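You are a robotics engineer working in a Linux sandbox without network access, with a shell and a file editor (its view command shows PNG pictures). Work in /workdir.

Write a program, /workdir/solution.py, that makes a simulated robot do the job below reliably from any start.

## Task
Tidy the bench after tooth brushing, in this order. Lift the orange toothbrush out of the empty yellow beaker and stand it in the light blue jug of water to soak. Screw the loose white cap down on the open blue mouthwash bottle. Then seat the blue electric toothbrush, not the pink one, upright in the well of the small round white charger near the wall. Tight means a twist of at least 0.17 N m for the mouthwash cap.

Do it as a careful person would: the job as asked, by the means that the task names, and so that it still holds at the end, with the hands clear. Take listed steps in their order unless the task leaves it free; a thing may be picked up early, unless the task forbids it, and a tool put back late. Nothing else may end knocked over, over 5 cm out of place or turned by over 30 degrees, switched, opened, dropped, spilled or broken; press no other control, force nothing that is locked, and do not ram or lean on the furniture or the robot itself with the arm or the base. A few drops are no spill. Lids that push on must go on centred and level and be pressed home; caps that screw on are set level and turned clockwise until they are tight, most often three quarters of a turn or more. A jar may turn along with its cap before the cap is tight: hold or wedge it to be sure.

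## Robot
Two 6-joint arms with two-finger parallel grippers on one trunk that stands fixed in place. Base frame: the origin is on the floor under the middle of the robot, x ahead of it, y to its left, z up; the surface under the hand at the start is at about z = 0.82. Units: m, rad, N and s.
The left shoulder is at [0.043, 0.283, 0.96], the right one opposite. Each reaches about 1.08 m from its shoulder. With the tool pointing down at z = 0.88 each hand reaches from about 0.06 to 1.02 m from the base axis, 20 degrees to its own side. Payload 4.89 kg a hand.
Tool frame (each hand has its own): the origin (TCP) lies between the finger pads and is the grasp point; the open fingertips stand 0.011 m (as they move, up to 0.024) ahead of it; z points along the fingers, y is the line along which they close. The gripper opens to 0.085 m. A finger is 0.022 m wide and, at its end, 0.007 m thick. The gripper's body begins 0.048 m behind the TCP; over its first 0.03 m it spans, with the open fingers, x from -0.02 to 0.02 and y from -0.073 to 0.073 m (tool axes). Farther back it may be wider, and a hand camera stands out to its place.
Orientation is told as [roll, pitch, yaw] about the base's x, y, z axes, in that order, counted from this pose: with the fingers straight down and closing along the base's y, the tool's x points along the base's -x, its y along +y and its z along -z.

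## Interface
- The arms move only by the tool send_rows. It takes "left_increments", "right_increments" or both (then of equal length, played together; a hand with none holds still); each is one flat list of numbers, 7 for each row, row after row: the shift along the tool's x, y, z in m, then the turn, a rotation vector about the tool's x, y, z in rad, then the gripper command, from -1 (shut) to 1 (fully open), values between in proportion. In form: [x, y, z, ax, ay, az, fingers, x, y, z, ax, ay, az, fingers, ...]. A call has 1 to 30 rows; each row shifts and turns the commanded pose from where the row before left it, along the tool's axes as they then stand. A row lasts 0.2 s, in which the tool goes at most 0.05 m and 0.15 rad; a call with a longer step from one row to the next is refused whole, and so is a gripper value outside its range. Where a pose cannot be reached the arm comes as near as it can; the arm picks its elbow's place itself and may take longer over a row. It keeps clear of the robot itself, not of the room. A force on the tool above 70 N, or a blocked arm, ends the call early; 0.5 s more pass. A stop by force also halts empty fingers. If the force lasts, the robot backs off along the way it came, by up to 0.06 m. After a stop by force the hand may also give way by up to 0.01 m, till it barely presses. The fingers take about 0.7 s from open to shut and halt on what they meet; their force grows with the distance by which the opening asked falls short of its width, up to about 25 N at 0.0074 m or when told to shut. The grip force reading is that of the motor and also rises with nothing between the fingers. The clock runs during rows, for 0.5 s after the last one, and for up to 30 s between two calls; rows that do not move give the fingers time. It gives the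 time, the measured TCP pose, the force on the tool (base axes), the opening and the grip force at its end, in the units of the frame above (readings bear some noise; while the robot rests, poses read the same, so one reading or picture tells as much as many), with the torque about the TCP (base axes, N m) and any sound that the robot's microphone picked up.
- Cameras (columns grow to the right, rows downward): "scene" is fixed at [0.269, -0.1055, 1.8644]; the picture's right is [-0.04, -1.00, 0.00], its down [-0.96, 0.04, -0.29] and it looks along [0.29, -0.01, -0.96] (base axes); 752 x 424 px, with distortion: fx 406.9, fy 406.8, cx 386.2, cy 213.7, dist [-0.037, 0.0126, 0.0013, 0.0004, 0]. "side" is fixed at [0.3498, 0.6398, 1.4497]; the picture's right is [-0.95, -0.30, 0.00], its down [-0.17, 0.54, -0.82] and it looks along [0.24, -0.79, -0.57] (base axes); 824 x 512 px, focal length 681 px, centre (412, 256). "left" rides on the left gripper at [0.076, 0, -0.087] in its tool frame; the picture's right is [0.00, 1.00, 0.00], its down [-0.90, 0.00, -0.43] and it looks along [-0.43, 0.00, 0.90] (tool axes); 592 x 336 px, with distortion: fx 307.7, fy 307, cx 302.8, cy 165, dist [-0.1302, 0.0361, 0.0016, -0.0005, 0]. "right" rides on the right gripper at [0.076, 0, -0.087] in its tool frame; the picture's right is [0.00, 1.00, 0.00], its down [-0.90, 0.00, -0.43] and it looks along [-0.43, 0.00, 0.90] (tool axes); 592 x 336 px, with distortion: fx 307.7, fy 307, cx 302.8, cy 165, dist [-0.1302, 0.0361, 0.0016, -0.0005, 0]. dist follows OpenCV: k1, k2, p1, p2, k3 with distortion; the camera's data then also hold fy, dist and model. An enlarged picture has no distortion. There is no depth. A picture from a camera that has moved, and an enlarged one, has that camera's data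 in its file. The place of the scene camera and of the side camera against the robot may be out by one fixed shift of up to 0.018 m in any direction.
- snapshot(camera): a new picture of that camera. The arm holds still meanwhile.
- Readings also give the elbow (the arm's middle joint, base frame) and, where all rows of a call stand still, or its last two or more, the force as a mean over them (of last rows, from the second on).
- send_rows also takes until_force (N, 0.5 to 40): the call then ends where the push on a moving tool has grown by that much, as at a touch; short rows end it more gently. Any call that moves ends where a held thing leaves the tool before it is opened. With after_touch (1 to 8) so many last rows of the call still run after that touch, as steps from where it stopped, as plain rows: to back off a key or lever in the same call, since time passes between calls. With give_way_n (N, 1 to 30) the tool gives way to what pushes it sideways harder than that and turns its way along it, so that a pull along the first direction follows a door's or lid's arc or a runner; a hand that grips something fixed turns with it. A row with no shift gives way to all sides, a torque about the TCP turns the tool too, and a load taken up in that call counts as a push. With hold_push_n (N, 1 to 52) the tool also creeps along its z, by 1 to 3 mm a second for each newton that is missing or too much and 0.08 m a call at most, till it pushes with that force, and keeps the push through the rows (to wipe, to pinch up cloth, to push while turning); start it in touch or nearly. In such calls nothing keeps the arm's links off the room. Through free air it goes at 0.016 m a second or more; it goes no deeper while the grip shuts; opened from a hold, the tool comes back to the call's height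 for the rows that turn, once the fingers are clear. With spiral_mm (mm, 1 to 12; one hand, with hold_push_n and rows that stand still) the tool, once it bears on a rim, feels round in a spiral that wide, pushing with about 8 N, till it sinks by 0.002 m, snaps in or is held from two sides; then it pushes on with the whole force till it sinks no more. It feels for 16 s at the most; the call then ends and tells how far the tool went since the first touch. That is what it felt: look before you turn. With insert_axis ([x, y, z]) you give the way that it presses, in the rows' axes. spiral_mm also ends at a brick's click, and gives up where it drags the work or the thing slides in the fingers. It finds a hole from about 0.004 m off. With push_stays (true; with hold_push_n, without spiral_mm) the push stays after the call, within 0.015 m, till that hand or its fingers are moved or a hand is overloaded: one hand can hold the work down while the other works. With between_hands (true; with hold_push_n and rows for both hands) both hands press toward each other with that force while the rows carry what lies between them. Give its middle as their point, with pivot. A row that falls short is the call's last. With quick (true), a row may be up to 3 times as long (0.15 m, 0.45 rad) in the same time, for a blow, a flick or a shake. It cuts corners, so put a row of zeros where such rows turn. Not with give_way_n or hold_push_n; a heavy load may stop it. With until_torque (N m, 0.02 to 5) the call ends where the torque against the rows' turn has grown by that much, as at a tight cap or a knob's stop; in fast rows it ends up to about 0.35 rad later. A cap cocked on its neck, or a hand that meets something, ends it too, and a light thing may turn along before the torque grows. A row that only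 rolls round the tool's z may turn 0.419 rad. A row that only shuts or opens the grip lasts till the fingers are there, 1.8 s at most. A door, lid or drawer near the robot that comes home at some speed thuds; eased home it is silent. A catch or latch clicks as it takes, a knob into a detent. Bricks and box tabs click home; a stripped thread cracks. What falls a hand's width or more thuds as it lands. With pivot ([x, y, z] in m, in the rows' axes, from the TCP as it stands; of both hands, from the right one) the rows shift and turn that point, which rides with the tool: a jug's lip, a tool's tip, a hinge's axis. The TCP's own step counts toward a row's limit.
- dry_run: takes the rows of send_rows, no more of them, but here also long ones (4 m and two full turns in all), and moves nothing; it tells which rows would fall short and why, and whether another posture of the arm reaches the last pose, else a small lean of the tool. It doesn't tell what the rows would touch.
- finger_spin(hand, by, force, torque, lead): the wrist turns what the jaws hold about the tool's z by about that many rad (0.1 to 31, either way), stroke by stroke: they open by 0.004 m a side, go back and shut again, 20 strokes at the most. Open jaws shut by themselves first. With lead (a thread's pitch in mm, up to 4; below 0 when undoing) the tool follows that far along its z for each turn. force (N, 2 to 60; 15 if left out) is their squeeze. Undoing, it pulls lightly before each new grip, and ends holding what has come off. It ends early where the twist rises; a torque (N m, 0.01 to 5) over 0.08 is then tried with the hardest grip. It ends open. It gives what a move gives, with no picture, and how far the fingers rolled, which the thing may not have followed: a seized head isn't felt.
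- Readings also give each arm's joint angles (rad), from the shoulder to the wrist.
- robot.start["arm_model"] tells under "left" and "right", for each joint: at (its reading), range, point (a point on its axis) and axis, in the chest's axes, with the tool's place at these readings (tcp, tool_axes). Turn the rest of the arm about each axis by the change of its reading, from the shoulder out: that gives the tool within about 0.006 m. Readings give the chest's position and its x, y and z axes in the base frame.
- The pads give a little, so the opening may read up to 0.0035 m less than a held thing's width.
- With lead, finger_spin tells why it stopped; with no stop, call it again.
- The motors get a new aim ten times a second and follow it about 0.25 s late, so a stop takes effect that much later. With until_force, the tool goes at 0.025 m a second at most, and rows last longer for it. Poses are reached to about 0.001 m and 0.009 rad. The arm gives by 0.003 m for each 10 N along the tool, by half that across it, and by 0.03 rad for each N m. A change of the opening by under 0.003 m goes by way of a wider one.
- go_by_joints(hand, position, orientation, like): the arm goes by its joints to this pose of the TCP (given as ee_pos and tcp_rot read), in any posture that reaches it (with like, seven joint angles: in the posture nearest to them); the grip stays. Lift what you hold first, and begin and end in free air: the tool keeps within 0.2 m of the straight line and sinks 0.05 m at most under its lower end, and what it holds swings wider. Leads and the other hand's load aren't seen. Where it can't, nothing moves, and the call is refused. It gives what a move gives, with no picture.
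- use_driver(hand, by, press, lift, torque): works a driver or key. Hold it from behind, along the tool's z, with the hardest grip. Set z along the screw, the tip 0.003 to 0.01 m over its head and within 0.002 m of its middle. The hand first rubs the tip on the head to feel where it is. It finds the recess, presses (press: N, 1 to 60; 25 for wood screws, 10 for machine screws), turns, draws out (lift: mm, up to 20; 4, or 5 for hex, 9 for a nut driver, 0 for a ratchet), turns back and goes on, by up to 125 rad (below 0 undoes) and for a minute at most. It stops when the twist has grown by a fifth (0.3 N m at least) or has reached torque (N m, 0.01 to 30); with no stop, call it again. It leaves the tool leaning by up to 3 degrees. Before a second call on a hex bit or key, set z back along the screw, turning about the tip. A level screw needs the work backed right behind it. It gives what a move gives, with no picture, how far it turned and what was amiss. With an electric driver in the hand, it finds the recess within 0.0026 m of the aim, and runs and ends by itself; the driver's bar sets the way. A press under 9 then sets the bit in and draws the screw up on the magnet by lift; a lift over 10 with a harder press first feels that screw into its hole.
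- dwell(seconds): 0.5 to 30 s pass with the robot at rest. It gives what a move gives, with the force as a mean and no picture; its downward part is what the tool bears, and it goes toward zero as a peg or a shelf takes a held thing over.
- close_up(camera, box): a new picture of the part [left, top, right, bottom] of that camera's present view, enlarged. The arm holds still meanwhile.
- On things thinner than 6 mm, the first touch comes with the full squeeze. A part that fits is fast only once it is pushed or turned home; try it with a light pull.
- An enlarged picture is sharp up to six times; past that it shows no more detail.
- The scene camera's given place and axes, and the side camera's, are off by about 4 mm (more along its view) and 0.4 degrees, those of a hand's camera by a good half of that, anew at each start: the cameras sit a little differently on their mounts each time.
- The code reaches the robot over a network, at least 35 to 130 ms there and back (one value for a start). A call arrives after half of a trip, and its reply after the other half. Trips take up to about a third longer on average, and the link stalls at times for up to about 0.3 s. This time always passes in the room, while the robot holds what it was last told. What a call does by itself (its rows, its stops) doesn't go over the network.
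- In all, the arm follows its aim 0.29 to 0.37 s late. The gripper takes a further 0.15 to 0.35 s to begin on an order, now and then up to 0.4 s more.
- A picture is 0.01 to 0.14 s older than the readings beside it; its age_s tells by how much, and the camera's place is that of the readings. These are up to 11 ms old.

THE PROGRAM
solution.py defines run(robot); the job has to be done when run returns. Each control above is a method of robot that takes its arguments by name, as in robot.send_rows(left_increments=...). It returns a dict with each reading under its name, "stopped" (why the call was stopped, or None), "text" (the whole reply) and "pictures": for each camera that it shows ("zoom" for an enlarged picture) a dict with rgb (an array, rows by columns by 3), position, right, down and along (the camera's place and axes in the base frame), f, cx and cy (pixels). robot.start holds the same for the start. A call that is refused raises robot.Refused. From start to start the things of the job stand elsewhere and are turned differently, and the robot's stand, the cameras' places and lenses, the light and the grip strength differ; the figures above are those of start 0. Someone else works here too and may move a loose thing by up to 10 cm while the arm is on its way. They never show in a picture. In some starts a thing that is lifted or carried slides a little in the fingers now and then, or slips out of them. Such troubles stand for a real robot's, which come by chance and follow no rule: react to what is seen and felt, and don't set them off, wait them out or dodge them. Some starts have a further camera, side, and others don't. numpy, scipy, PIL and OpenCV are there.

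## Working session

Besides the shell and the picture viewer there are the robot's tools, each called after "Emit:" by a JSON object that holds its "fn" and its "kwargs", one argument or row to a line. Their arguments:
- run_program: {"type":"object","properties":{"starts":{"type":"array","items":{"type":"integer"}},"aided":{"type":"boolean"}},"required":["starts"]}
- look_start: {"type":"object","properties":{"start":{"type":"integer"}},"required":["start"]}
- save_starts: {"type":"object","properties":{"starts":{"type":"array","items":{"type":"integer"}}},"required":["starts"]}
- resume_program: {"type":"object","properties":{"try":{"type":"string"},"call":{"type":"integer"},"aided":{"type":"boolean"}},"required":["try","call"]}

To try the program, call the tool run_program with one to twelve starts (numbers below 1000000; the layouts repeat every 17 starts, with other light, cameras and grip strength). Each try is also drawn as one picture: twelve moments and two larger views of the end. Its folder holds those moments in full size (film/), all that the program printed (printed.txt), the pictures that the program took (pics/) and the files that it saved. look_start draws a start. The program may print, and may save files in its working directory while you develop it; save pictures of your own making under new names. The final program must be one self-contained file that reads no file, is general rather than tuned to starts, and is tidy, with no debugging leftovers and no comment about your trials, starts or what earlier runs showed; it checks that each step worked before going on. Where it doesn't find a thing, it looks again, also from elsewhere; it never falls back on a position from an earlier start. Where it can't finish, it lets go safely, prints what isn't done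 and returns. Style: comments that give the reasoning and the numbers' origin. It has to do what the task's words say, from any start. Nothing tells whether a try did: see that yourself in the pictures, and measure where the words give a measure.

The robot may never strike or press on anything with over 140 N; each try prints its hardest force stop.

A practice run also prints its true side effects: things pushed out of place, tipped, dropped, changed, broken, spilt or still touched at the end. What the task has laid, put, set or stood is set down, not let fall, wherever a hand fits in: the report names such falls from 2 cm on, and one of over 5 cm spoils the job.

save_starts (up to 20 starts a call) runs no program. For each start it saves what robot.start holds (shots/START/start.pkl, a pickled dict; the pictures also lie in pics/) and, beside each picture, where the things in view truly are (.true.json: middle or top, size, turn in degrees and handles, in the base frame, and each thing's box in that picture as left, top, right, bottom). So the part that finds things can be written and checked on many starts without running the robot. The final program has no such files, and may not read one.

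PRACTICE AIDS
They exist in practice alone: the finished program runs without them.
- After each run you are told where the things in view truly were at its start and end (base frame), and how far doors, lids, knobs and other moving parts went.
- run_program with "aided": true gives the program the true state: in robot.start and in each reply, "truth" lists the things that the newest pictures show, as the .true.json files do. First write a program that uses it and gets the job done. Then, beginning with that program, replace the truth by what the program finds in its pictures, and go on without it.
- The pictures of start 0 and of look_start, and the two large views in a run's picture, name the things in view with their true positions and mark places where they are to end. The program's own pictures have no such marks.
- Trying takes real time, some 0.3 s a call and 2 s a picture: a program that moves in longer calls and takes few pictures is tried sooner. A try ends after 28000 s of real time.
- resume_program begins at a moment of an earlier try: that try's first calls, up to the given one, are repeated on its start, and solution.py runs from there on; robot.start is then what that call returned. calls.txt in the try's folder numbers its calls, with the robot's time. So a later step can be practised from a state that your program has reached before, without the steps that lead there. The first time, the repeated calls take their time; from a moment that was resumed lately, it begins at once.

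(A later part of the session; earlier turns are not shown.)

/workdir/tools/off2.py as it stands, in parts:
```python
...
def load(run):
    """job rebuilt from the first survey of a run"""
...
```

Emit:
{"fn": "run_program", "kwargs": {
  "starts": [100,101,102,103,104,105,106,107,108,109,110,111]
}}

```text
start 100: the program ran to its end; ended at 589 s after 371 calls; force stops 0; side effects: none; picture: runs/026_start100/film.png
truly, at the start (base frame, m): toothbrush middle [0.5, -0.072, 0.918], turned -90.0 degrees; mouthwash bottle middle [0.531, 0.423, 0.874], turned 110.0 degrees; electric toothbrush middle [0.77, 0.2, 0.941], turned -90.0 degrees; toothbrush charger well top [0.909, 0.179, 0.834], turned 124.0 degrees; mouthwash cap middle [0.655, 0.22, 0.982], turned -90.0 degrees; beaker middle [0.5, -0.07, 0.865], turned -90.0 degrees; folded glasses middle [0.65, 0.57, 0.841], turned -85.0 degrees; mouthwash bottle middle [0.655, 0.22, 0.904], turned -90.0 degrees; comb middle [0.765, 0.46, 0.822], turned -82.0 degrees; nail polish cap middle [0.65, -0.05, 0.858], turned -90.0 degrees; UV start key middle [0.842, 0.455, 0.865], slid to -0.0 (shut 0.0, open 0.003); toothbrush key middle [0.753, 0.2, 0.92], slid to -0.0 (shut 0.0, open 0.003); wax pot middle [0.69, -0.222, 0.864], turned -110.0 degrees; jade bangle middle [0.755, 0.59, 0.825], turned -90.0 degrees; nail polish bottle middle [0.65, -0.05, 0.837], turned -90.0 degrees; hand soap pump middle [0.654, 0.1, 0.975], slid to -0.0 (shut 0.0, open 0.012)
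truly, at the end (base frame, m): toothbrush middle [0.456, -0.448, 0.908], turned -145.0 degrees; mouthwash bottle middle [0.533, 0.421, 0.874], turned 111.0 degrees; electric toothbrush middle [0.909, 0.179, 0.955], turned -22.0 degrees; toothbrush charger well top [0.909, 0.179, 0.834], turned 124.0 degrees; water jug middle [0.465, -0.457, 0.895], turned -19.0 degrees; mouthwash cap middle [0.533, 0.421, 0.923], turned 5.0 degrees
truly, parts that move: UV start key slides from 0 (shut) to 3 (open) mm: -0 at the start, -0 to -0 on the way, -0 at the end; toothbrush key slides from 0 (shut) to 3 (open) mm: -0 at the start, -0 to -0 on the way, -0 at the end; hand soap pump slides from 0 (shut) to 12 (open) mm: -0 at the start, -0 to -0 on the way, -0 at the end; wax warmer dial turns from 0 (shut) to 180 (open) degrees: 0 at the start, 0 to 0 on the way, 0 at the end; sun cream flip lid turns from 0 (shut) to 150 (open) degrees: -0 at the start, -0 to -0 on the way, -0 at the end; hand cream flip lid turns from 0 (shut) to 150 (open) degrees: -0 at the start, -0 to -0 on the way, -0 at the end; nail lamp key slides from 0 (shut) to 3 (open) mm: -0 at the start, -0 to -0 on the way, -0 at the end; makeup mirror head turns from 0 (shut) to 35 (open) degrees: -0 at the start, -0 to -0 on the way, -0 at the end
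The bench is tidy.

start 101: the program ran to its end; ended at 530 s after 351 calls; force stops 0; side effects: none; picture: runs/026_start101/film.png
truly, at the start (base frame, m): toothbrush middle [0.5, -0.122, 0.918], turned -90.0 degrees; mouthwash bottle middle [0.603, 0.287, 0.874], turned 1.0 degrees; electric toothbrush middle [0.77, 0.15, 0.941], turned -90.0 degrees; toothbrush charger well top [0.866, 0.126, 0.834], turned -171.0 degrees; mouthwash cap middle [0.655, 0.17, 0.982], turned -90.0 degrees; beaker middle [0.5, -0.12, 0.865], turned -90.0 degrees; mouthwash bottle middle [0.655, 0.17, 0.904], turned -90.0 degrees; nail polish cap middle [0.65, -0.1, 0.858], turned -90.0 degrees; hand soap pump middle [0.654, 0.05, 0.975], slid to -0.0 (shut 0.0, open 0.012); toothbrush key middle [0.753, 0.15, 0.92], slid to -0.0 (shut 0.0, open 0.003); nail polish bottle middle [0.65, -0.1, 0.837], turned -90.0 degrees; wax pot middle [0.69, -0.272, 0.864], turned -110.0 degrees; water jug middle [0.466, -0.394, 0.895], turned -56.0 degrees; toothbrush key middle [0.753, 0.085, 0.92], slid to -0.0 (shut 0.0, open 0.003); hand soap bottle middle [0.665, 0.05, 0.886], turned -90.0 degrees; gel nail tip middle [0.74, -0.083, 0.849], turned -90.0 degrees
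truly, at the end (base frame, m): toothbrush middle [0.463, -0.376, 0.909], turned -120.0 degrees; mouthwash bottle middle [0.604, 0.286, 0.874], turned 3.0 degrees; electric toothbrush middle [0.868, 0.126, 0.955], turned -51.0 degrees; toothbrush charger well top [0.866, 0.126, 0.834], turned -171.0 degrees; water jug middle [0.466, -0.394, 0.895], turned -56.0 degrees
truly, parts that move: hand soap pump slides from 0 (shut) to 12 (open) mm: -0 at the start, -0 to -0 on the way, -0 at the end; toothbrush key slides from 0 (shut) to 3 (open) mm: -0 at the start, -0 to -0 on the way, -0 at the end; hand cream flip lid turns from 0 (shut) to 150 (open) degrees: -0 at the start, -0 to -0 on the way, -0 at the end; sun cream flip lid turns from 0 (shut) to 150 (open) degrees: -0 at the start, -0 to -0 on the way, -0 at the end; nail lamp key slides from 0 (shut) to 3 (open) mm: -0 at the start, -0 to -0 on the way, -0 at the end; makeup mirror head turns from 0 (shut) to 35 (open) degrees: -0 at the start, -0 to -0 on the way, -0 at the end; straightener arm turns from -9 (shut) to 0 (open) degrees: -9 at the start, -9 to -9 on the way, -9 at the end; hand cream flip lid turns from 0 (shut) to 150 (open) degrees: -0 at the start, -0 to -0 on the way, -0 at the end
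The bench is tidy.

start 102: the program ran to its end; ended at 556 s after 352 calls; force stops 0; side effects: none; picture: runs/026_start102/film.png
truly, at the start (base frame, m): toothbrush middle [0.45, -0.072, 0.918], turned -90.0 degrees; mouthwash bottle middle [0.536, 0.096, 0.874], turned -167.0 degrees; electric toothbrush middle [0.72, 0.2, 0.941], turned -90.0 degrees; toothbrush charger well top [0.823, 0.167, 0.834], turned -73.0 degrees; mouthwash cap middle [0.605, 0.22, 0.982], turned -90.0 degrees; hand soap pump middle [0.604, 0.1, 0.975], slid to -0.0 (shut 0.0, open 0.012); mouthwash bottle middle [0.605, 0.22, 0.904], turned -90.0 degrees; toothbrush key middle [0.703, 0.2, 0.92], slid to -0.0 (shut 0.0, open 0.003); hand soap bottle middle [0.615, 0.1, 0.886], turned -90.0 degrees; toothbrush key middle [0.703, 0.135, 0.92], slid to -0.0 (shut 0.0, open 0.003); nail polish cap middle [0.6, -0.05, 0.858], turned -90.0 degrees; beaker middle [0.45, -0.07, 0.865], turned -90.0 degrees; wax pot middle [0.64, -0.222, 0.864], turned -110.0 degrees; nail polish bottle middle [0.6, -0.05, 0.837], turned -90.0 degrees; electric toothbrush middle [0.72, 0.135, 0.941], turned -90.0 degrees; mouthwash cap middle [0.42, 0.08, 0.829], turned -90.0 degrees
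truly, at the end (base frame, m): toothbrush middle [0.439, -0.408, 0.908], turned -121.0 degrees; mouthwash bottle middle [0.536, 0.095, 0.874], turned -167.0 degrees; electric toothbrush middle [0.826, 0.167, 0.955], turned -56.0 degrees; toothbrush charger well top [0.823, 0.167, 0.834], turned -73.0 degrees; water jug middle [0.439, -0.427, 0.895], turned -67.0 degrees; folded glasses middle [0.6, 0.57, 0.841], turned -85.0 degrees; towel tongs middle [0.572, -0.605, 0.828], turned -90.0 degrees; lipstick cap middle [0.59, -0.42, 0.871], turned -90.0 degrees; sprung arm of the tongs middle [0.598, -0.62, 0.828], turned to 12.0 degrees (shut 0.0, open 12.0)
truly, parts that move: hand soap pump slides from 0 (shut) to 12 (open) mm: -0 at the start, -0 to -0 on the way, -0 at the end; toothbrush key slides from 0 (shut) to 3 (open) mm: -0 at the start, -0 to -0 on the way, -0 at the end; wax warmer dial turns from 0 (shut) to 180 (open) degrees: 0 at the start, 0 to 0 on the way, 0 at the end; sprung arm of the tongs turns from 0 (shut) to 12 (open) degrees: 12 at the start, 12 to 12 on the way, 12 at the end; nail lamp key slides from 0 (shut) to 3 (open) mm: -0 at the start, -0 to -0 on the way, -0 at the end; hand cream flip lid turns from 0 (shut) to 150 (open) degrees: -0 at the start, -0 to -0 on the way, -0 at the end; makeup mirror head turns from 0 (shut) to 35 (open) degrees: -0 at the start, -0 to -0 on the way, -0 at the end; straightener arm turns from -9 (shut) to 0 (open) degrees: -9 at the start, -9 to -9 on the way, -9 at the end
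The bench is tidy.

start 103: the program ran to its end; ended at 485 s after 329 calls; force stops 0; side effects: none; picture: runs/026_start103/film.png
truly, at the start (base frame, m): toothbrush middle [0.45, -0.122, 0.918], turned -90.0 degrees; mouthwash bottle middle [0.337, 0.166, 0.874], turned -31.0 degrees; electric toothbrush middle [0.72, 0.15, 0.941], turned -90.0 degrees; toothbrush charger well top [0.841, 0.112, 0.834], turned -84.0 degrees; mouthwash cap middle [0.605, 0.17, 0.982], turned -90.0 degrees; hand soap pump middle [0.604, 0.05, 0.975], slid to -0.0 (shut 0.0, open 0.012); mouthwash bottle middle [0.605, 0.17, 0.904], turned -90.0 degrees; toothbrush key middle [0.703, 0.15, 0.92], slid to -0.0 (shut 0.0, open 0.003); toothbrush key middle [0.703, 0.085, 0.92], slid to -0.0 (shut 0.0, open 0.003); hand soap bottle middle [0.615, 0.05, 0.886], turned -90.0 degrees; electric toothbrush middle [0.72, 0.085, 0.941], turned -90.0 degrees; mouthwash cap middle [0.42, 0.03, 0.829], turned -90.0 degrees; nail polish cap middle [0.6, -0.1, 0.858], turned -90.0 degrees; beaker middle [0.45, -0.12, 0.865], turned -90.0 degrees; gel nail tip middle [0.69, -0.007, 0.849], turned -90.0 degrees; wax pot middle [0.64, -0.272, 0.864], turned -110.0 degrees
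truly, at the end (base frame, m): toothbrush middle [0.351, -0.484, 0.909], turned 6.0 degrees; mouthwash bottle middle [0.336, 0.166, 0.874], turned -31.0 degrees; electric toothbrush middle [0.841, 0.112, 0.955], turned -57.0 degrees; toothbrush charger well top [0.841, 0.112, 0.834], turned -84.0 degrees; water jug middle [0.355, -0.471, 0.895], turned 101.0 degrees; lipstick cap middle [0.59, -0.47, 0.871], turned -90.0 degrees; towel tongs middle [0.572, -0.655, 0.828], turned -90.0 degrees; folded glasses middle [0.6, 0.52, 0.841], turned -85.0 degrees; lipstick middle [0.59, -0.47, 0.853], turned -90.0 degrees
truly, parts that move: hand soap pump slides from 0 (shut) to 12 (open) mm: -0 at the start, -0 to -0 on the way, -0 at the end; toothbrush key slides from 0 (shut) to 3 (open) mm: -0 at the start, -0 to -0 on the way, -0 at the end; wax warmer dial turns from 0 (shut) to 180 (open) degrees: 0 at the start, 0 to 0 on the way, 0 at the end; baby oil flip cap turns from 0 (shut) to 150 (open) degrees: -0 at the start, -0 to -0 on the way, -0 at the end; nail lamp key slides from 0 (shut) to 3 (open) mm: -0 at the start, -0 to -0 on the way, -0 at the end; makeup mirror head turns from 0 (shut) to 35 (open) degrees: -0 at the start, -0 to -0 on the way, -0 at the end; straightener arm turns from -9 (shut) to 0 (open) degrees: -9 at the start, -9 to -9 on the way, -9 at the end; steamer nozzle turns from 0 (shut) to 45 (open) degrees: -0 at the start, -0 to -0 on the way, -0 at the end
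The bench is tidy.

start 104: the program ran to its end; ended at 540 s after 356 calls; force stops 0; side effects: none; picture: runs/026_start104/film.png
truly, at the start (base frame, m): toothbrush middle [0.5, -0.022, 0.918], turned -90.0 degrees; mouthwash bottle middle [0.594, 0.359, 0.874], turned 55.0 degrees; electric toothbrush middle [0.77, 0.25, 0.941], turned -90.0 degrees; toothbrush charger well top [0.899, 0.222, 0.834], turned -71.0 degrees; mouthwash cap middle [0.655, 0.27, 0.982], turned -90.0 degrees; mouthwash bottle middle [0.655, 0.27, 0.904], turned -90.0 degrees; water jug middle [0.382, -0.09, 0.895], turned 109.0 degrees; beaker middle [0.5, -0.02, 0.865], turned -90.0 degrees; nail polish cap middle [0.65, 0.0, 0.858], turned -90.0 degrees; folded glasses middle [0.65, 0.62, 0.841], turned -85.0 degrees; hand soap pump middle [0.654, 0.15, 0.975], slid to -0.0 (shut 0.0, open 0.012); toothbrush key middle [0.753, 0.25, 0.92], slid to -0.0 (shut 0.0, open 0.003); wax pot middle [0.69, -0.172, 0.864], turned -110.0 degrees; nail polish bottle middle [0.65, 0.0, 0.837], turned -90.0 degrees; comb middle [0.765, 0.51, 0.822], turned -82.0 degrees; makeup sponge middle [0.655, -0.3, 0.834]
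truly, at the end (base frame, m): toothbrush middle [0.394, -0.101, 0.909], turned -137.0 degrees; jug top [0.387, -0.105, 0.824], turned 109.0 degrees; mouthwash bottle middle [0.593, 0.36, 0.874], turned 60.0 degrees; electric toothbrush middle [0.898, 0.22, 0.955], turned -44.0 degrees; toothbrush charger well top [0.899, 0.222, 0.834], turned -71.0 degrees; mouthwash cap middle [0.593, 0.36, 0.923], turned 11.0 degrees
truly, parts that move: hand soap pump slides from 0 (shut) to 12 (open) mm: -0 at the start, -0 to -0 on the way, -0 at the end; toothbrush key slides from 0 (shut) to 3 (open) mm: -0 at the start, -0 to -0 on the way, -0 at the end; wax warmer dial turns from 0 (shut) to 180 (open) degrees: 0 at the start, 0 to 0 on the way, 0 at the end; sun cream flip lid turns from 0 (shut) to 150 (open) degrees: -0 at the start, -0 to -0 on the way, -0 at the end; baby oil flip cap turns from 0 (shut) to 150 (open) degrees: -0 at the start, -0 to -0 on the way, -0 at the end; nail lamp key slides from 0 (shut) to 3 (open) mm: -0 at the start, -0 to -0 on the way, -0 at the end; makeup mirror head turns from 0 (shut) to 35 (open) degrees: -0 at the start, -0 to -0 on the way, -0 at the end; straightener arm turns from -9 (shut) to 0 (open) degrees: -9 at the start, -9 to -9 on the way, -9 at the end
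The bench is tidy.

start 105: the program ran to its end; ended at 502 s after 340 calls; force stops 0; side effects: none; picture: runs/026_start105/film.png
truly, at the start (base frame, m): toothbrush middle [0.4, -0.072, 0.918], turned -90.0 degrees; mouthwash bottle middle [0.254, 0.132, 0.874], turned 116.0 degrees; electric toothbrush middle [0.67, 0.2, 0.941], turned -90.0 degrees; toothbrush charger well top [0.87, 0.169, 0.834], turned -85.0 degrees; mouthwash cap middle [0.555, 0.22, 0.982], turned -90.0 degrees; wax pot middle [0.59, -0.222, 0.864], turned -110.0 degrees; nail polish cap middle [0.55, -0.05, 0.858], turned -90.0 degrees; hand soap pump middle [0.554, 0.1, 0.975], slid to -0.0 (shut 0.0, open 0.012); beaker middle [0.4, -0.07, 0.865], turned -90.0 degrees; nail polish bottle middle [0.55, -0.05, 0.837], turned -90.0 degrees; makeup sponge middle [0.555, -0.35, 0.834]; mouthwash bottle middle [0.555, 0.22, 0.904], turned -90.0 degrees; toothbrush key middle [0.653, 0.2, 0.92], slid to -0.0 (shut 0.0, open 0.003); wax warmer dial middle [0.718, -0.195, 0.857], turned to 0.0 degrees (shut 0.0, open 180.0); water jug middle [0.375, -0.372, 0.895], turned 165.0 degrees; lipstick cap middle [0.54, -0.42, 0.871], turned -90.0 degrees
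truly, at the end (base frame, m): toothbrush middle [0.383, -0.381, 0.909], turned 11.0 degrees; mouthwash bottle middle [0.254, 0.132, 0.874], turned 116.0 degrees; electric toothbrush middle [0.869, 0.168, 0.955], turned -22.0 degrees; toothbrush charger well top [0.87, 0.169, 0.834], turned -85.0 degrees; water jug middle [0.375, -0.372, 0.895], turned 165.0 degrees; folded glasses middle [0.55, 0.57, 0.841], turned -85.0 degrees; towel tongs middle [0.522, -0.605, 0.828], turned -90.0 degrees; lipstick cap middle [0.54, -0.42, 0.871], turned -90.0 degrees; sprung arm of the tongs middle [0.549, -0.62, 0.828], turned to 12.0 degrees (shut 0.0, open 12.0); lipstick middle [0.54, -0.42, 0.853], turned -90.0 degrees
truly, parts that move: hand soap pump slides from 0 (shut) to 12 (open) mm: -0 at the start, -0 to -0 on the way, -0 at the end; toothbrush key slides from 0 (shut) to 3 (open) mm: -0 at the start, -0 to -0 on the way, -0 at the end; wax warmer dial turns from 0 (shut) to 180 (open) degrees: 0 at the start, 0 to 0 on the way, 0 at the end; sprung arm of the tongs turns from 0 (shut) to 12 (open) degrees: 12 at the start, 12 to 12 on the way, 12 at the end; baby oil flip cap turns from 0 (shut) to 150 (open) degrees: -0 at the start, -0 to -0 on the way, -0 at the end; hand cream flip lid turns from 0 (shut) to 150 (open) degrees: -0 at the start, -0 to -0 on the way, -0 at the end; nail lamp key slides from 0 (shut) to 3 (open) mm: -0 at the start, -0 to -0 on the way, -0 at the end; hand cream flip lid turns from 0 (shut) to 150 (open) degrees: -0 at the start, -0 to -0 on the way, -0 at the end
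The bench is tidy.

start 106: the program ran to its end; ended at 760 s after 532 calls; force stops 0; side effects: none; picture: runs/026_start106/film.png
truly, at the start (base frame, m): toothbrush middle [0.5, -0.122, 0.918], turned -90.0 degrees; mouthwash bottle middle [0.511, 0.353, 0.874], turned -131.0 degrees; electric toothbrush middle [0.77, 0.15, 0.941], turned -90.0 degrees; toothbrush charger well top [0.859, 0.125, 0.834], turned -67.0 degrees; mouthwash cap middle [0.655, 0.17, 0.982], turned -90.0 degrees; beaker middle [0.5, -0.12, 0.865], turned -90.0 degrees; hand soap pump middle [0.654, 0.05, 0.975], slid to -0.0 (shut 0.0, open 0.012); mouthwash bottle middle [0.655, 0.17, 0.904], turned -90.0 degrees; nail polish cap middle [0.65, -0.1, 0.858], turned -90.0 degrees; wax pot middle [0.69, -0.272, 0.864], turned -110.0 degrees; nail polish bottle middle [0.65, -0.1, 0.837], turned -90.0 degrees; toothbrush key middle [0.753, 0.15, 0.92], slid to -0.0 (shut 0.0, open 0.003); water jug middle [0.422, -0.459, 0.895], turned -55.0 degrees; toothbrush key middle [0.753, 0.085, 0.92], slid to -0.0 (shut 0.0, open 0.003); hand soap bottle middle [0.665, 0.05, 0.886], turned -90.0 degrees; makeup sponge middle [0.655, -0.4, 0.834]
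truly, at the end (base frame, m): toothbrush middle [0.417, -0.439, 0.909], turned -134.0 degrees; mouthwash bottle middle [0.512, 0.353, 0.874], turned -128.0 degrees; electric toothbrush middle [0.857, 0.126, 0.955], turned -58.0 degrees; toothbrush charger well top [0.859, 0.125, 0.834], turned -67.0 degrees; water jug middle [0.422, -0.459, 0.895], turned -55.0 degrees; mouthwash cap middle [0.512, 0.353, 0.923], turned -12.0 degrees
truly, parts that move: hand soap pump slides from 0 (shut) to 12 (open) mm: -0 at the start, -0 to -0 on the way, -0 at the end; toothbrush key slides from 0 (shut) to 3 (open) mm: -0 at the start, -0 to -0 on the way, -0 at the end; sun cream flip lid turns from 0 (shut) to 150 (open) degrees: -0 at the start, -0 to -0 on the way, -0 at the end; nail lamp key slides from 0 (shut) to 3 (open) mm: -0 at the start, -0 to -0 on the way, -0 at the end; makeup mirror head turns from 0 (shut) to 35 (open) degrees: -0 at the start, -0 to -0 on the way, -0 at the end; straightener arm turns from -9 (shut) to 0 (open) degrees: -9 at the start, -9 to -9 on the way, -9 at the end; steamer nozzle turns from 0 (shut) to 45 (open) degrees: -0 at the start, -0 to -0 on the way, -0 at the end; steamer switch turns from -9 (shut) to 9 (open) degrees: -9 at the start, -9 to -9 on the way, -9 at the end
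Trouble in screwing the cap down on the mouthwash bottle: the right arm did not arrive: stopped in row 9 (right hand): the held thing left the tool; the commanded pose is now the measured one.
The bench is tidy.

start 107: the program ran to its end; ended at 530 s after 341 calls; force stops 0; side effects: none; picture: runs/026_start107/film.png
truly, at the start (base frame, m): toothbrush middle [0.5, -0.072, 0.918], turned -90.0 degrees; mouthwash bottle middle [0.648, 0.367, 0.874], turned 0.0 degrees; electric toothbrush middle [0.77, 0.2, 0.941], turned -90.0 degrees; toothbrush charger well top [0.905, 0.176, 0.834], turned 143.0 degrees; mouthwash cap middle [0.655, 0.22, 0.982], turned -90.0 degrees; beaker middle [0.5, -0.07, 0.865], turned -90.0 degrees; hand soap pump middle [0.654, 0.1, 0.975], slid to -0.0 (shut 0.0, open 0.012); nail polish cap middle [0.65, -0.05, 0.858], turned -90.0 degrees; mouthwash bottle middle [0.655, 0.22, 0.904], turned -90.0 degrees; folded glasses middle [0.65, 0.57, 0.841], turned -85.0 degrees; nail polish bottle middle [0.65, -0.05, 0.837], turned -90.0 degrees; toothbrush key middle [0.753, 0.2, 0.92], slid to -0.0 (shut 0.0, open 0.003); comb middle [0.765, 0.46, 0.822], turned -82.0 degrees; UV start key middle [0.842, 0.455, 0.865], slid to -0.0 (shut 0.0, open 0.003); wax pot middle [0.69, -0.222, 0.864], turned -110.0 degrees; gel nail tip middle [0.74, -0.033, 0.849], turned -90.0 degrees
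truly, at the end (base frame, m): toothbrush middle [0.52, -0.414, 0.909], turned -146.0 degrees; mouthwash bottle middle [0.647, 0.366, 0.874], turned 0.0 degrees; electric toothbrush middle [0.904, 0.175, 0.955], turned -31.0 degrees; toothbrush charger well top [0.905, 0.176, 0.834], turned 143.0 degrees; water jug middle [0.496, -0.413, 0.895], turned 170.0 degrees
truly, parts that move: hand soap pump slides from 0 (shut) to 12 (open) mm: -0 at the start, -0 to -0 on the way, -0 at the end; toothbrush key slides from 0 (shut) to 3 (open) mm: -0 at the start, -0 to -0 on the way, -0 at the end; UV start key slides from 0 (shut) to 3 (open) mm: -0 at the start, -0 to -0 on the way, -0 at the end; nail lamp key slides from 0 (shut) to 3 (open) mm: -0 at the start, -0 to -0 on the way, -0 at the end; makeup mirror head turns from 0 (shut) to 35 (open) degrees: -0 at the start, -0 to -0 on the way, -0 at the end; wax warmer dial turns from 0 (shut) to 180 (open) degrees: 0 at the start, 0 to 0 on the way, 0 at the end; straightener arm turns from -9 (shut) to 0 (open) degrees: -9 at the start, -9 to -9 on the way, -9 at the end; sprung arm of the tongs turns from 0 (shut) to 12 (open) degrees: 12 at the start, 12 to 12 on the way, 12 at the end
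The bench is tidy.

start 108: the program ran to its end; ended at 583 s after 373 calls; force stops 0; side effects: none; picture: runs/026_start108/film.png
truly, at the start (base frame, m): toothbrush middle [0.45, -0.072, 0.918], turned -90.0 degrees; jug top [0.444, -0.49, 0.824], turned 30.0 degrees; mouthwash bottle middle [0.461, 0.37, 0.874], turned 112.0 degrees; electric toothbrush middle [0.72, 0.2, 0.941], turned -90.0 degrees; mouthwash cap middle [0.605, 0.22, 0.982], turned -90.0 degrees; nail polish cap middle [0.6, -0.05, 0.858], turned -90.0 degrees; hand soap pump middle [0.604, 0.1, 0.975], slid to -0.0 (shut 0.0, open 0.012); beaker middle [0.45, -0.07, 0.865], turned -90.0 degrees; mouthwash bottle middle [0.605, 0.22, 0.904], turned -90.0 degrees; nail polish bottle middle [0.6, -0.05, 0.837], turned -90.0 degrees; toothbrush key middle [0.703, 0.2, 0.92], slid to -0.0 (shut 0.0, open 0.003); wax pot middle [0.64, -0.222, 0.864], turned -110.0 degrees; gel nail tip middle [0.69, -0.033, 0.849], turned -90.0 degrees; UV start key middle [0.792, 0.455, 0.865], slid to -0.0 (shut 0.0, open 0.003); steamer nozzle middle [0.911, 0.305, 1.056], turned to -0.0 degrees (shut 0.0, open 45.0); comb middle [0.715, 0.46, 0.822], turned -82.0 degrees
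truly, at the end (base frame, m): toothbrush middle [0.451, -0.487, 0.909], turned -143.0 degrees; mouthwash bottle middle [0.461, 0.371, 0.874], turned 114.0 degrees; electric toothbrush middle [0.97, 0.121, 0.959], turned -8.0 degrees; toothbrush charger well top [0.977, 0.133, 0.838], turned 32.0 degrees; water jug middle [0.458, -0.482, 0.895], turned 30.0 degrees; mouthwash cap middle [0.461, 0.371, 0.923], turned 10.0 degrees; folded glasses middle [0.6, 0.57, 0.841], turned -85.0 degrees; towel tongs middle [0.572, -0.605, 0.828], turned -90.0 degrees; lipstick cap middle [0.59, -0.42, 0.871], turned -90.0 degrees
truly, parts that move: hand soap pump slides from 0 (shut) to 12 (open) mm: -0 at the start, -0 to -0 on the way, -0 at the end; toothbrush key slides from 0 (shut) to 3 (open) mm: -0 at the start, -0 to -0 on the way, -0 at the end; UV start key slides from 0 (shut) to 3 (open) mm: -0 at the start, -0 to -0 on the way, -0 at the end; steamer nozzle turns from 0 (shut) to 45 (open) degrees: -0 at the start, -0 to -0 on the way, -0 at the end; wax warmer dial turns from 0 (shut) to 180 (open) degrees: 0 at the start, 0 to 0 on the way, 0 at the end; sprung arm of the tongs turns from 0 (shut) to 12 (open) degrees: 12 at the start, 12 to 12 on the way, 12 at the end; baby oil flip cap turns from 0 (shut) to 150 (open) degrees: -0 at the start, -0 to -0 on the way, -0 at the end; nail lamp key slides from 0 (shut) to 3 (open) mm: -0 at the start, -0 to -0 on the way, -0 at the end
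The bench is tidy.

start 109: the program ran to its end; ended at 510 s after 345 calls; force stops 0; side effects: none; picture: runs/026_start109/film.png
truly, at the start (base frame, m): toothbrush middle [0.5, -0.072, 0.918], turned -90.0 degrees; mouthwash bottle middle [0.574, 0.277, 0.874], turned 30.0 degrees; electric toothbrush middle [0.77, 0.2, 0.941], turned -90.0 degrees; toothbrush charger well top [1.026, 0.136, 0.834], turned 101.0 degrees; mouthwash cap middle [0.655, 0.22, 0.982], turned -90.0 degrees; beaker middle [0.5, -0.07, 0.865], turned -90.0 degrees; hand soap pump middle [0.654, 0.1, 0.975], slid to -0.0 (shut 0.0, open 0.012); nail polish cap middle [0.65, -0.05, 0.858], turned -90.0 degrees; mouthwash bottle middle [0.655, 0.22, 0.904], turned -90.0 degrees; nail polish bottle middle [0.65, -0.05, 0.837], turned -90.0 degrees; wax pot middle [0.69, -0.222, 0.864], turned -110.0 degrees; toothbrush key middle [0.753, 0.2, 0.92], slid to -0.0 (shut 0.0, open 0.003); hand soap bottle middle [0.665, 0.1, 0.886], turned -90.0 degrees; gel nail tip middle [0.74, -0.033, 0.849], turned -90.0 degrees; mouthwash cap middle [0.47, 0.08, 0.829], turned -90.0 degrees; gel nail tip middle [0.74, -0.014, 0.849], turned -90.0 degrees
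truly, at the end (base frame, m): toothbrush middle [0.486, -0.453, 0.909], turned -148.0 degrees; mouthwash bottle middle [0.573, 0.278, 0.874], turned 31.0 degrees; electric toothbrush middle [1.027, 0.136, 0.955], turned -8.0 degrees; toothbrush charger well top [1.026, 0.136, 0.834], turned 101.0 degrees; water jug middle [0.467, -0.452, 0.895], turned 149.0 degrees
truly, parts that move: hand soap pump slides from 0 (shut) to 12 (open) mm: -0 at the start, -0 to -0 on the way, -0 at the end; toothbrush key slides from 0 (shut) to 3 (open) mm: -0 at the start, -0 to -0 on the way, -0 at the end; sun cream flip lid turns from 0 (shut) to 150 (open) degrees: -0 at the start, -0 to -0 on the way, -0 at the end; hand cream flip lid turns from 0 (shut) to 150 (open) degrees: -0 at the start, -0 to -0 on the way, -0 at the end; baby oil flip cap turns from 0 (shut) to 150 (open) degrees: -0 at the start, -0 to -0 on the way, -0 at the end; nail lamp key slides from 0 (shut) to 3 (open) mm: -0 at the start, -0 to -0 on the way, -0 at the end; makeup mirror head turns from 0 (shut) to 35 (open) degrees: -0 at the start, -0 to -0 on the way, -0 at the end; wax warmer dial turns from 0 (shut) to 180 (open) degrees: 0 at the start, 0 to 0 on the way, 0 at the end
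The bench is tidy.

start 110: the program ran to its end; ended at 541 s after 378 calls; force stops 0; side effects: none; picture: runs/026_start110/film.png
truly, at the start (base frame, m): toothbrush middle [0.45, -0.022, 0.918], turned -90.0 degrees; mouthwash bottle middle [0.358, 0.179, 0.874], turned 93.0 degrees; electric toothbrush middle [0.72, 0.25, 0.941], turned -90.0 degrees; toothbrush charger well top [0.85, 0.227, 0.834], turned 176.0 degrees; mouthwash cap middle [0.605, 0.27, 0.982], turned -90.0 degrees; mouthwash bottle middle [0.605, 0.27, 0.904], turned -90.0 degrees; hand soap pump middle [0.604, 0.15, 0.975], slid to -0.0 (shut 0.0, open 0.012); nail polish cap middle [0.6, 0.0, 0.858], turned -90.0 degrees; wax pot middle [0.64, -0.172, 0.864], turned -110.0 degrees; beaker middle [0.45, -0.02, 0.865], turned -90.0 degrees; toothbrush key middle [0.703, 0.25, 0.92], slid to -0.0 (shut 0.0, open 0.003); nail polish bottle middle [0.6, 0.0, 0.837], turned -90.0 degrees; makeup sponge middle [0.605, -0.3, 0.834]; lipstick cap middle [0.59, -0.37, 0.871], turned -90.0 degrees; toothbrush key middle [0.703, 0.185, 0.92], slid to -0.0 (shut 0.0, open 0.003); hand soap bottle middle [0.615, 0.15, 0.886], turned -90.0 degrees
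truly, at the end (base frame, m): toothbrush middle [0.422, -0.415, 0.909], turned -125.0 degrees; mouthwash bottle middle [0.359, 0.179, 0.874], turned 94.0 degrees; electric toothbrush middle [0.851, 0.227, 0.955], turned -34.0 degrees; toothbrush charger well top [0.85, 0.227, 0.834], turned 176.0 degrees; water jug middle [0.403, -0.414, 0.895], turned 157.0 degrees; folded glasses middle [0.6, 0.62, 0.841], turned -85.0 degrees; towel tongs middle [0.572, -0.555, 0.828], turned -90.0 degrees
truly, parts that move: hand soap pump slides from 0 (shut) to 12 (open) mm: -0 at the start, -0 to -0 on the way, -0 at the end; toothbrush key slides from 0 (shut) to 3 (open) mm: -0 at the start, -0 to -0 on the way, -0 at the end; wax warmer dial turns from 0 (shut) to 180 (open) degrees: 0 at the start, 0 to 0 on the way, 0 at the end; sprung arm of the tongs turns from 0 (shut) to 12 (open) degrees: 12 at the start, 12 to 12 on the way, 12 at the end; nail lamp key slides from 0 (shut) to 3 (open) mm: -0 at the start, -0 to -0 on the way, -0 at the end; baby oil flip cap turns from 0 (shut) to 150 (open) degrees: -0 at the start, -0 to -0 on the way, -0 at the end; sun cream flip lid turns from 0 (shut) to 150 (open) degrees: -0 at the start, -0 to -0 on the way, -0 at the end; hand cream flip lid turns from 0 (shut) to 150 (open) degrees: -0 at the start, -0 to -0 on the way, -0 at the end
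The bench is tidy.

start 111: the program ran to its end; ended at 454 s after 323 calls; force stops 0; side effects: none; picture: runs/026_start111/film.png
truly, at the start (base frame, m): toothbrush middle [0.5, -0.072, 0.918], turned -90.0 degrees; mouthwash bottle middle [0.46, 0.249, 0.874], turned 67.0 degrees; electric toothbrush middle [0.77, 0.2, 0.941], turned -90.0 degrees; toothbrush charger well top [0.925, 0.175, 0.834], turned -90.0 degrees; mouthwash cap middle [0.655, 0.22, 0.982], turned -90.0 degrees; mouthwash bottle middle [0.655, 0.22, 0.904], turned -90.0 degrees; toothbrush key middle [0.753, 0.2, 0.92], slid to -0.0 (shut 0.0, open 0.003); folded glasses middle [0.65, 0.57, 0.841], turned -85.0 degrees; hand soap pump middle [0.654, 0.1, 0.975], slid to -0.0 (shut 0.0, open 0.012); comb middle [0.765, 0.46, 0.822], turned -82.0 degrees; beaker middle [0.5, -0.07, 0.865], turned -90.0 degrees; UV start key middle [0.842, 0.455, 0.865], slid to -0.0 (shut 0.0, open 0.003); toothbrush key middle [0.753, 0.135, 0.92], slid to -0.0 (shut 0.0, open 0.003); nail polish cap middle [0.65, -0.05, 0.858], turned -90.0 degrees; steamer switch middle [0.831, 0.31, 0.836], turned to -9.0 degrees (shut -9.0, open 9.0); hand soap bottle middle [0.665, 0.1, 0.886], turned -90.0 degrees
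truly, at the end (base frame, m): toothbrush middle [0.483, -0.498, 0.908], turned -150.0 degrees; mouthwash bottle middle [0.46, 0.249, 0.874], turned 68.0 degrees; electric toothbrush middle [0.925, 0.177, 0.955], turned -20.0 degrees; toothbrush charger well top [0.925, 0.175, 0.834], turned -90.0 degrees; water jug middle [0.489, -0.512, 0.895], turned -42.0 degrees
truly, parts that move: toothbrush key slides from 0 (shut) to 3 (open) mm: -0 at the start, -0 to -0 on the way, -0 at the end; hand soap pump slides from 0 (shut) to 12 (open) mm: -0 at the start, -0 to -0 on the way, -0 at the end; UV start key slides from 0 (shut) to 3 (open) mm: -0 at the start, -0 to -0 on the way, -0 at the end; steamer switch turns from -9 (shut) to 9 (open) degrees: -9 at the start, -9 to -9 on the way, -9 at the end; wax warmer dial turns from 0 (shut) to 180 (open) degrees: 0 at the start, 0 to 0 on the way, 0 at the end; sun cream flip lid turns from 0 (shut) to 150 (open) degrees: -0 at the start, -0 to -0 on the way, -0 at the end; nail lamp key slides from 0 (shut) to 3 (open) mm: -0 at the start, -0 to -0 on the way, -0 at the end; makeup mirror head turns from 0 (shut) to 35 (open) degrees: -0 at the start, -0 to -0 on the way, -0 at the end
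The bench is tidy.
```

```bash
cd /workdir && cmp solution.py dev/final_v1.py && echo same; ls runs/026_start101; ls runs/026_start101/film | head -20; ls runs/026_start101/pics | tail -5; grep -n -i -E "until_torque|dwell" runs/026_start101/calls.txt | cut -c1-260
```

```text
same
calls.txt
film
film.png
pics
printed.txt
solution.py
00_0s.png
01_23s.png
02_55s.png
03_72s.png
04_94s.png
05_142s.png
06_182s.png
07_235s.png
08_295s.png
09_348s.png
10_435s.png
11_530s.png
365_right.png
377_left.json
377_left.png
383_right.json
383_right.png
263:263 376.7 s dwell
```

View /workdir/runs/026_start106/film.png

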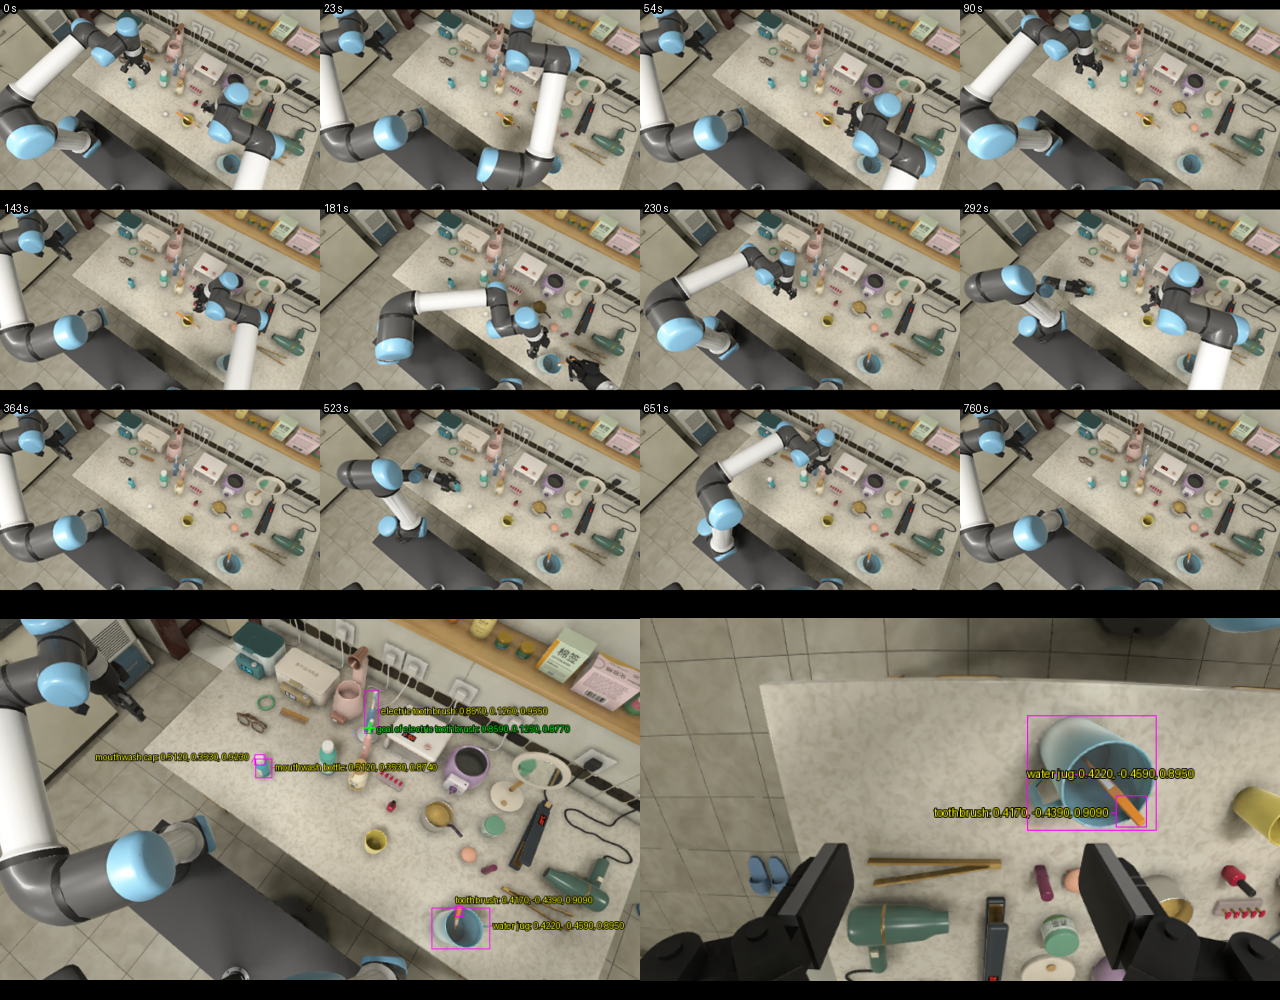

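```bash
cd /workdir && head -c 600 runs/026_start101/pics/383_right.json; echo; python3 -c "
from PIL import Image; print(Image.open('runs/026_start101/film/11_530s.png').size)"; sed -n 255,270p runs/026_start101/calls.txt; ls runs/026_start101/pics | grep png | tail -14 | tr '\n' ' '; for s in $(seq 100 111); do echo -n "$s:$(grep -c dwell runs/026_start$s/calls.txt) "; done
```

```text
{"position": [0.6689, -0.0709, 1.0242], "right": [-0.7069, 0.7073, -0.0021], "down": [0.2623, 0.265, 0.9279], "along": [0.6569, 0.6554, -0.3728], "f": 307.7, "cx": 302.8, "cy": 165.0, "fy": 307.0, "dist": [-0.1302, 0.0361, 0.0016, -0.0005, 0], "model": "radial", "age_s": 0.042}
(640, 400)
255 363.3 s send_rows
256 365.2 s send_rows
257 368.3 s send_rows
258 369.5 s send_rows
259 370.6 s send_rows
260 371.7 s send_rows
261 373.2 s send_rows
262 375.6 s send_rows
263 376.7 s dwell
264 378.7 s send_rows
265 380.2 s send_rows
266 382.1 s send_rows
267 382.4 s dry_run
268 384.0 s send_rows
269 387.1 s send_rows
270 390.4 s send_rows
253_zoom.png 256_zoom.png 261_zoom.png 318_left.png 321_left.png 324_left.png 329_zoom.png 337_zoom.png 345_left.png 360_zoom.png 361_left.png 365_right.png 377_left.png 383_right.png 100:1 101:1 102:1 103:1 104:1 105:1 106:1 107:1 108:1 109:1 110:1 111:1 
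```

```bash
cd /workdir && cat > tools/capview.py <<'E'
"""capview.py RUN start:x,y ... : crops of the bottle from the program's own pictures after capping, and the last film frame"""
import sys,glob,json,numpy as np,cv2
run=sys.argv[1]; tiles=[]
for a in sys.argv[2:]:
    s,xy=a.split(':'); x,y=map(float,xy.split(',')); d=f'runs/{run}_start{s}'
    files=sorted(glob.glob(d+'/pics/*.png'))
    # pictures of the last step: from the last gap in numbering of > 35 on
    n=[int(f.split('/')[-1].split('_')[0]) for f in files]; o=np.argsort(n); files=[files[i] for i in o]; n=np.array(n)[o]
    k=np.nonzero(np.diff(n)>35)[0]; files=files[k[-1]+1:] if len(k) else files[-8:]
    best=[]
    for f in files:
        c=json.load(open(f[:-4]+'.json')); R=np.array([c['right'],c['down'],c['along']]); p=R@(np.array([x,y,.905])-c['position'])
        if p[2]<.05: continue
        u=p[:2]/p[2]; 
        if u@u>1.4: continue
        if c.get('dist'): u=u*(1+c['dist'][0]*(u@u)+c['dist'][1]*(u@u)**2)
        px=u*c['f']+[c['cx'],c['cy']]; im=cv2.imread(f); r=int(c['f']*.06/p[2])
        if 10<px[0]<im.shape[1]-10 and 10<px[1]<im.shape[0]-10:
            t=cv2.getRectSubPix(im,(2*r,2*r),tuple(px)); hsv=cv2.cvtColor(t,cv2.COLOR_BGR2HSV)
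            blue=((abs(hsv[...,0].astype(int)-95)<10)&(hsv[...,1]>70)).mean()
            best.append((r*min(blue,.05),cv2.resize(t,(200,200),interpolation=cv2.INTER_CUBIC)))
    t=max(best,key=lambda b:b[0])[1] if best else np.zeros((200,200,3),np.uint8)
    last=cv2.imread(sorted(glob.glob(d+'/film/*.png'))[-1])[20:270,160:400]
    t=np.hstack([t,cv2.resize(last,(192,200),interpolation=cv2.INTER_AREA)]); cv2.putText(t,s,(4,16),0,.6,(0,255,255),2); tiles.append(t)
while len(tiles)%3: tiles.append(np.zeros_like(tiles[0]))
cv2.imwrite('out/capview.png',np.vstack([np.hstack(tiles[i:i+3]) for i in range(0,len(tiles),3)]))
E
python3 tools/capview.py 026 100:.533,.421 101:.604,.286 102:.536,.095 103:.336,.166 104:.593,.36 105:.254,.132 106:.512,.353 107:.647,.366 108:.461,.371 109:.573,.278 110:.359,.179 111:.46,.249
```

```text
(no output)
```

View /workdir/out/capview.png

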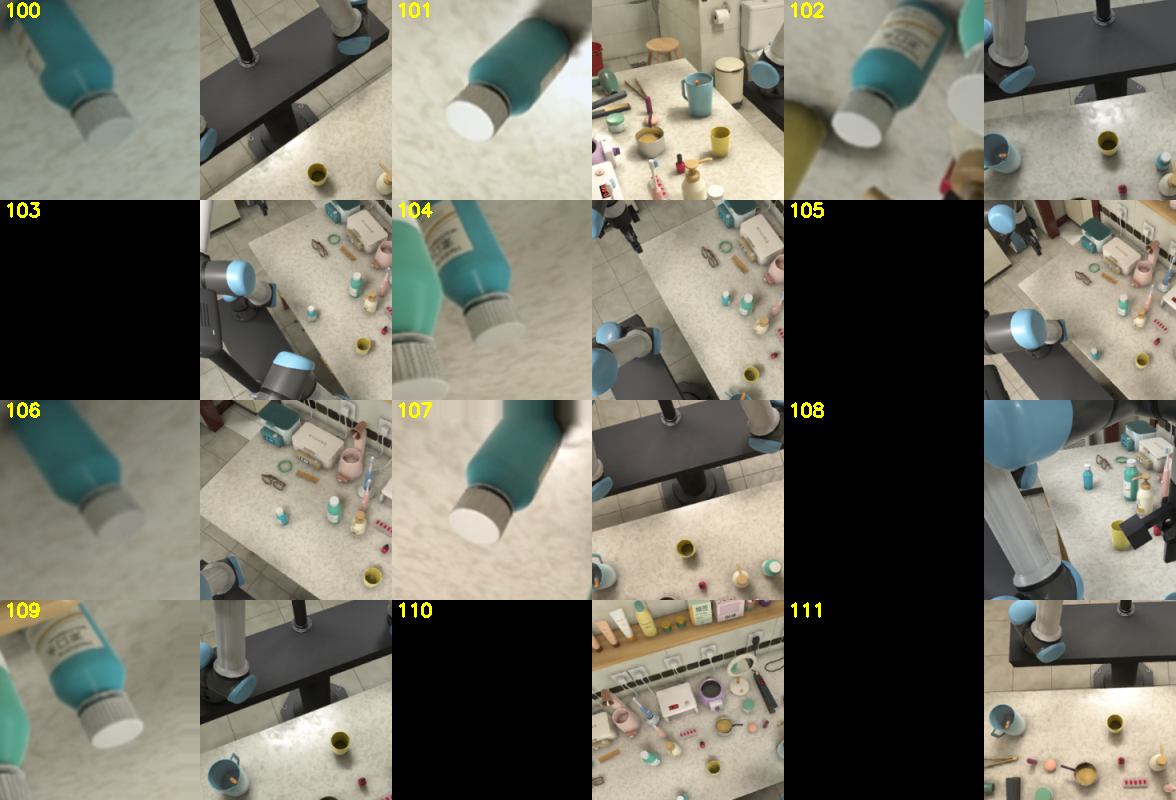

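```bash
cd /workdir && python3 - <<'E'
import cv2,glob,numpy as np
ims=[cv2.imread(sorted(glob.glob(f'runs/026_start{s}/film/*.png'))[-1]) for s in (110,111)]
cv2.imwrite('out/two.png',np.hstack(ims))
E
```

```text
(no output)
```

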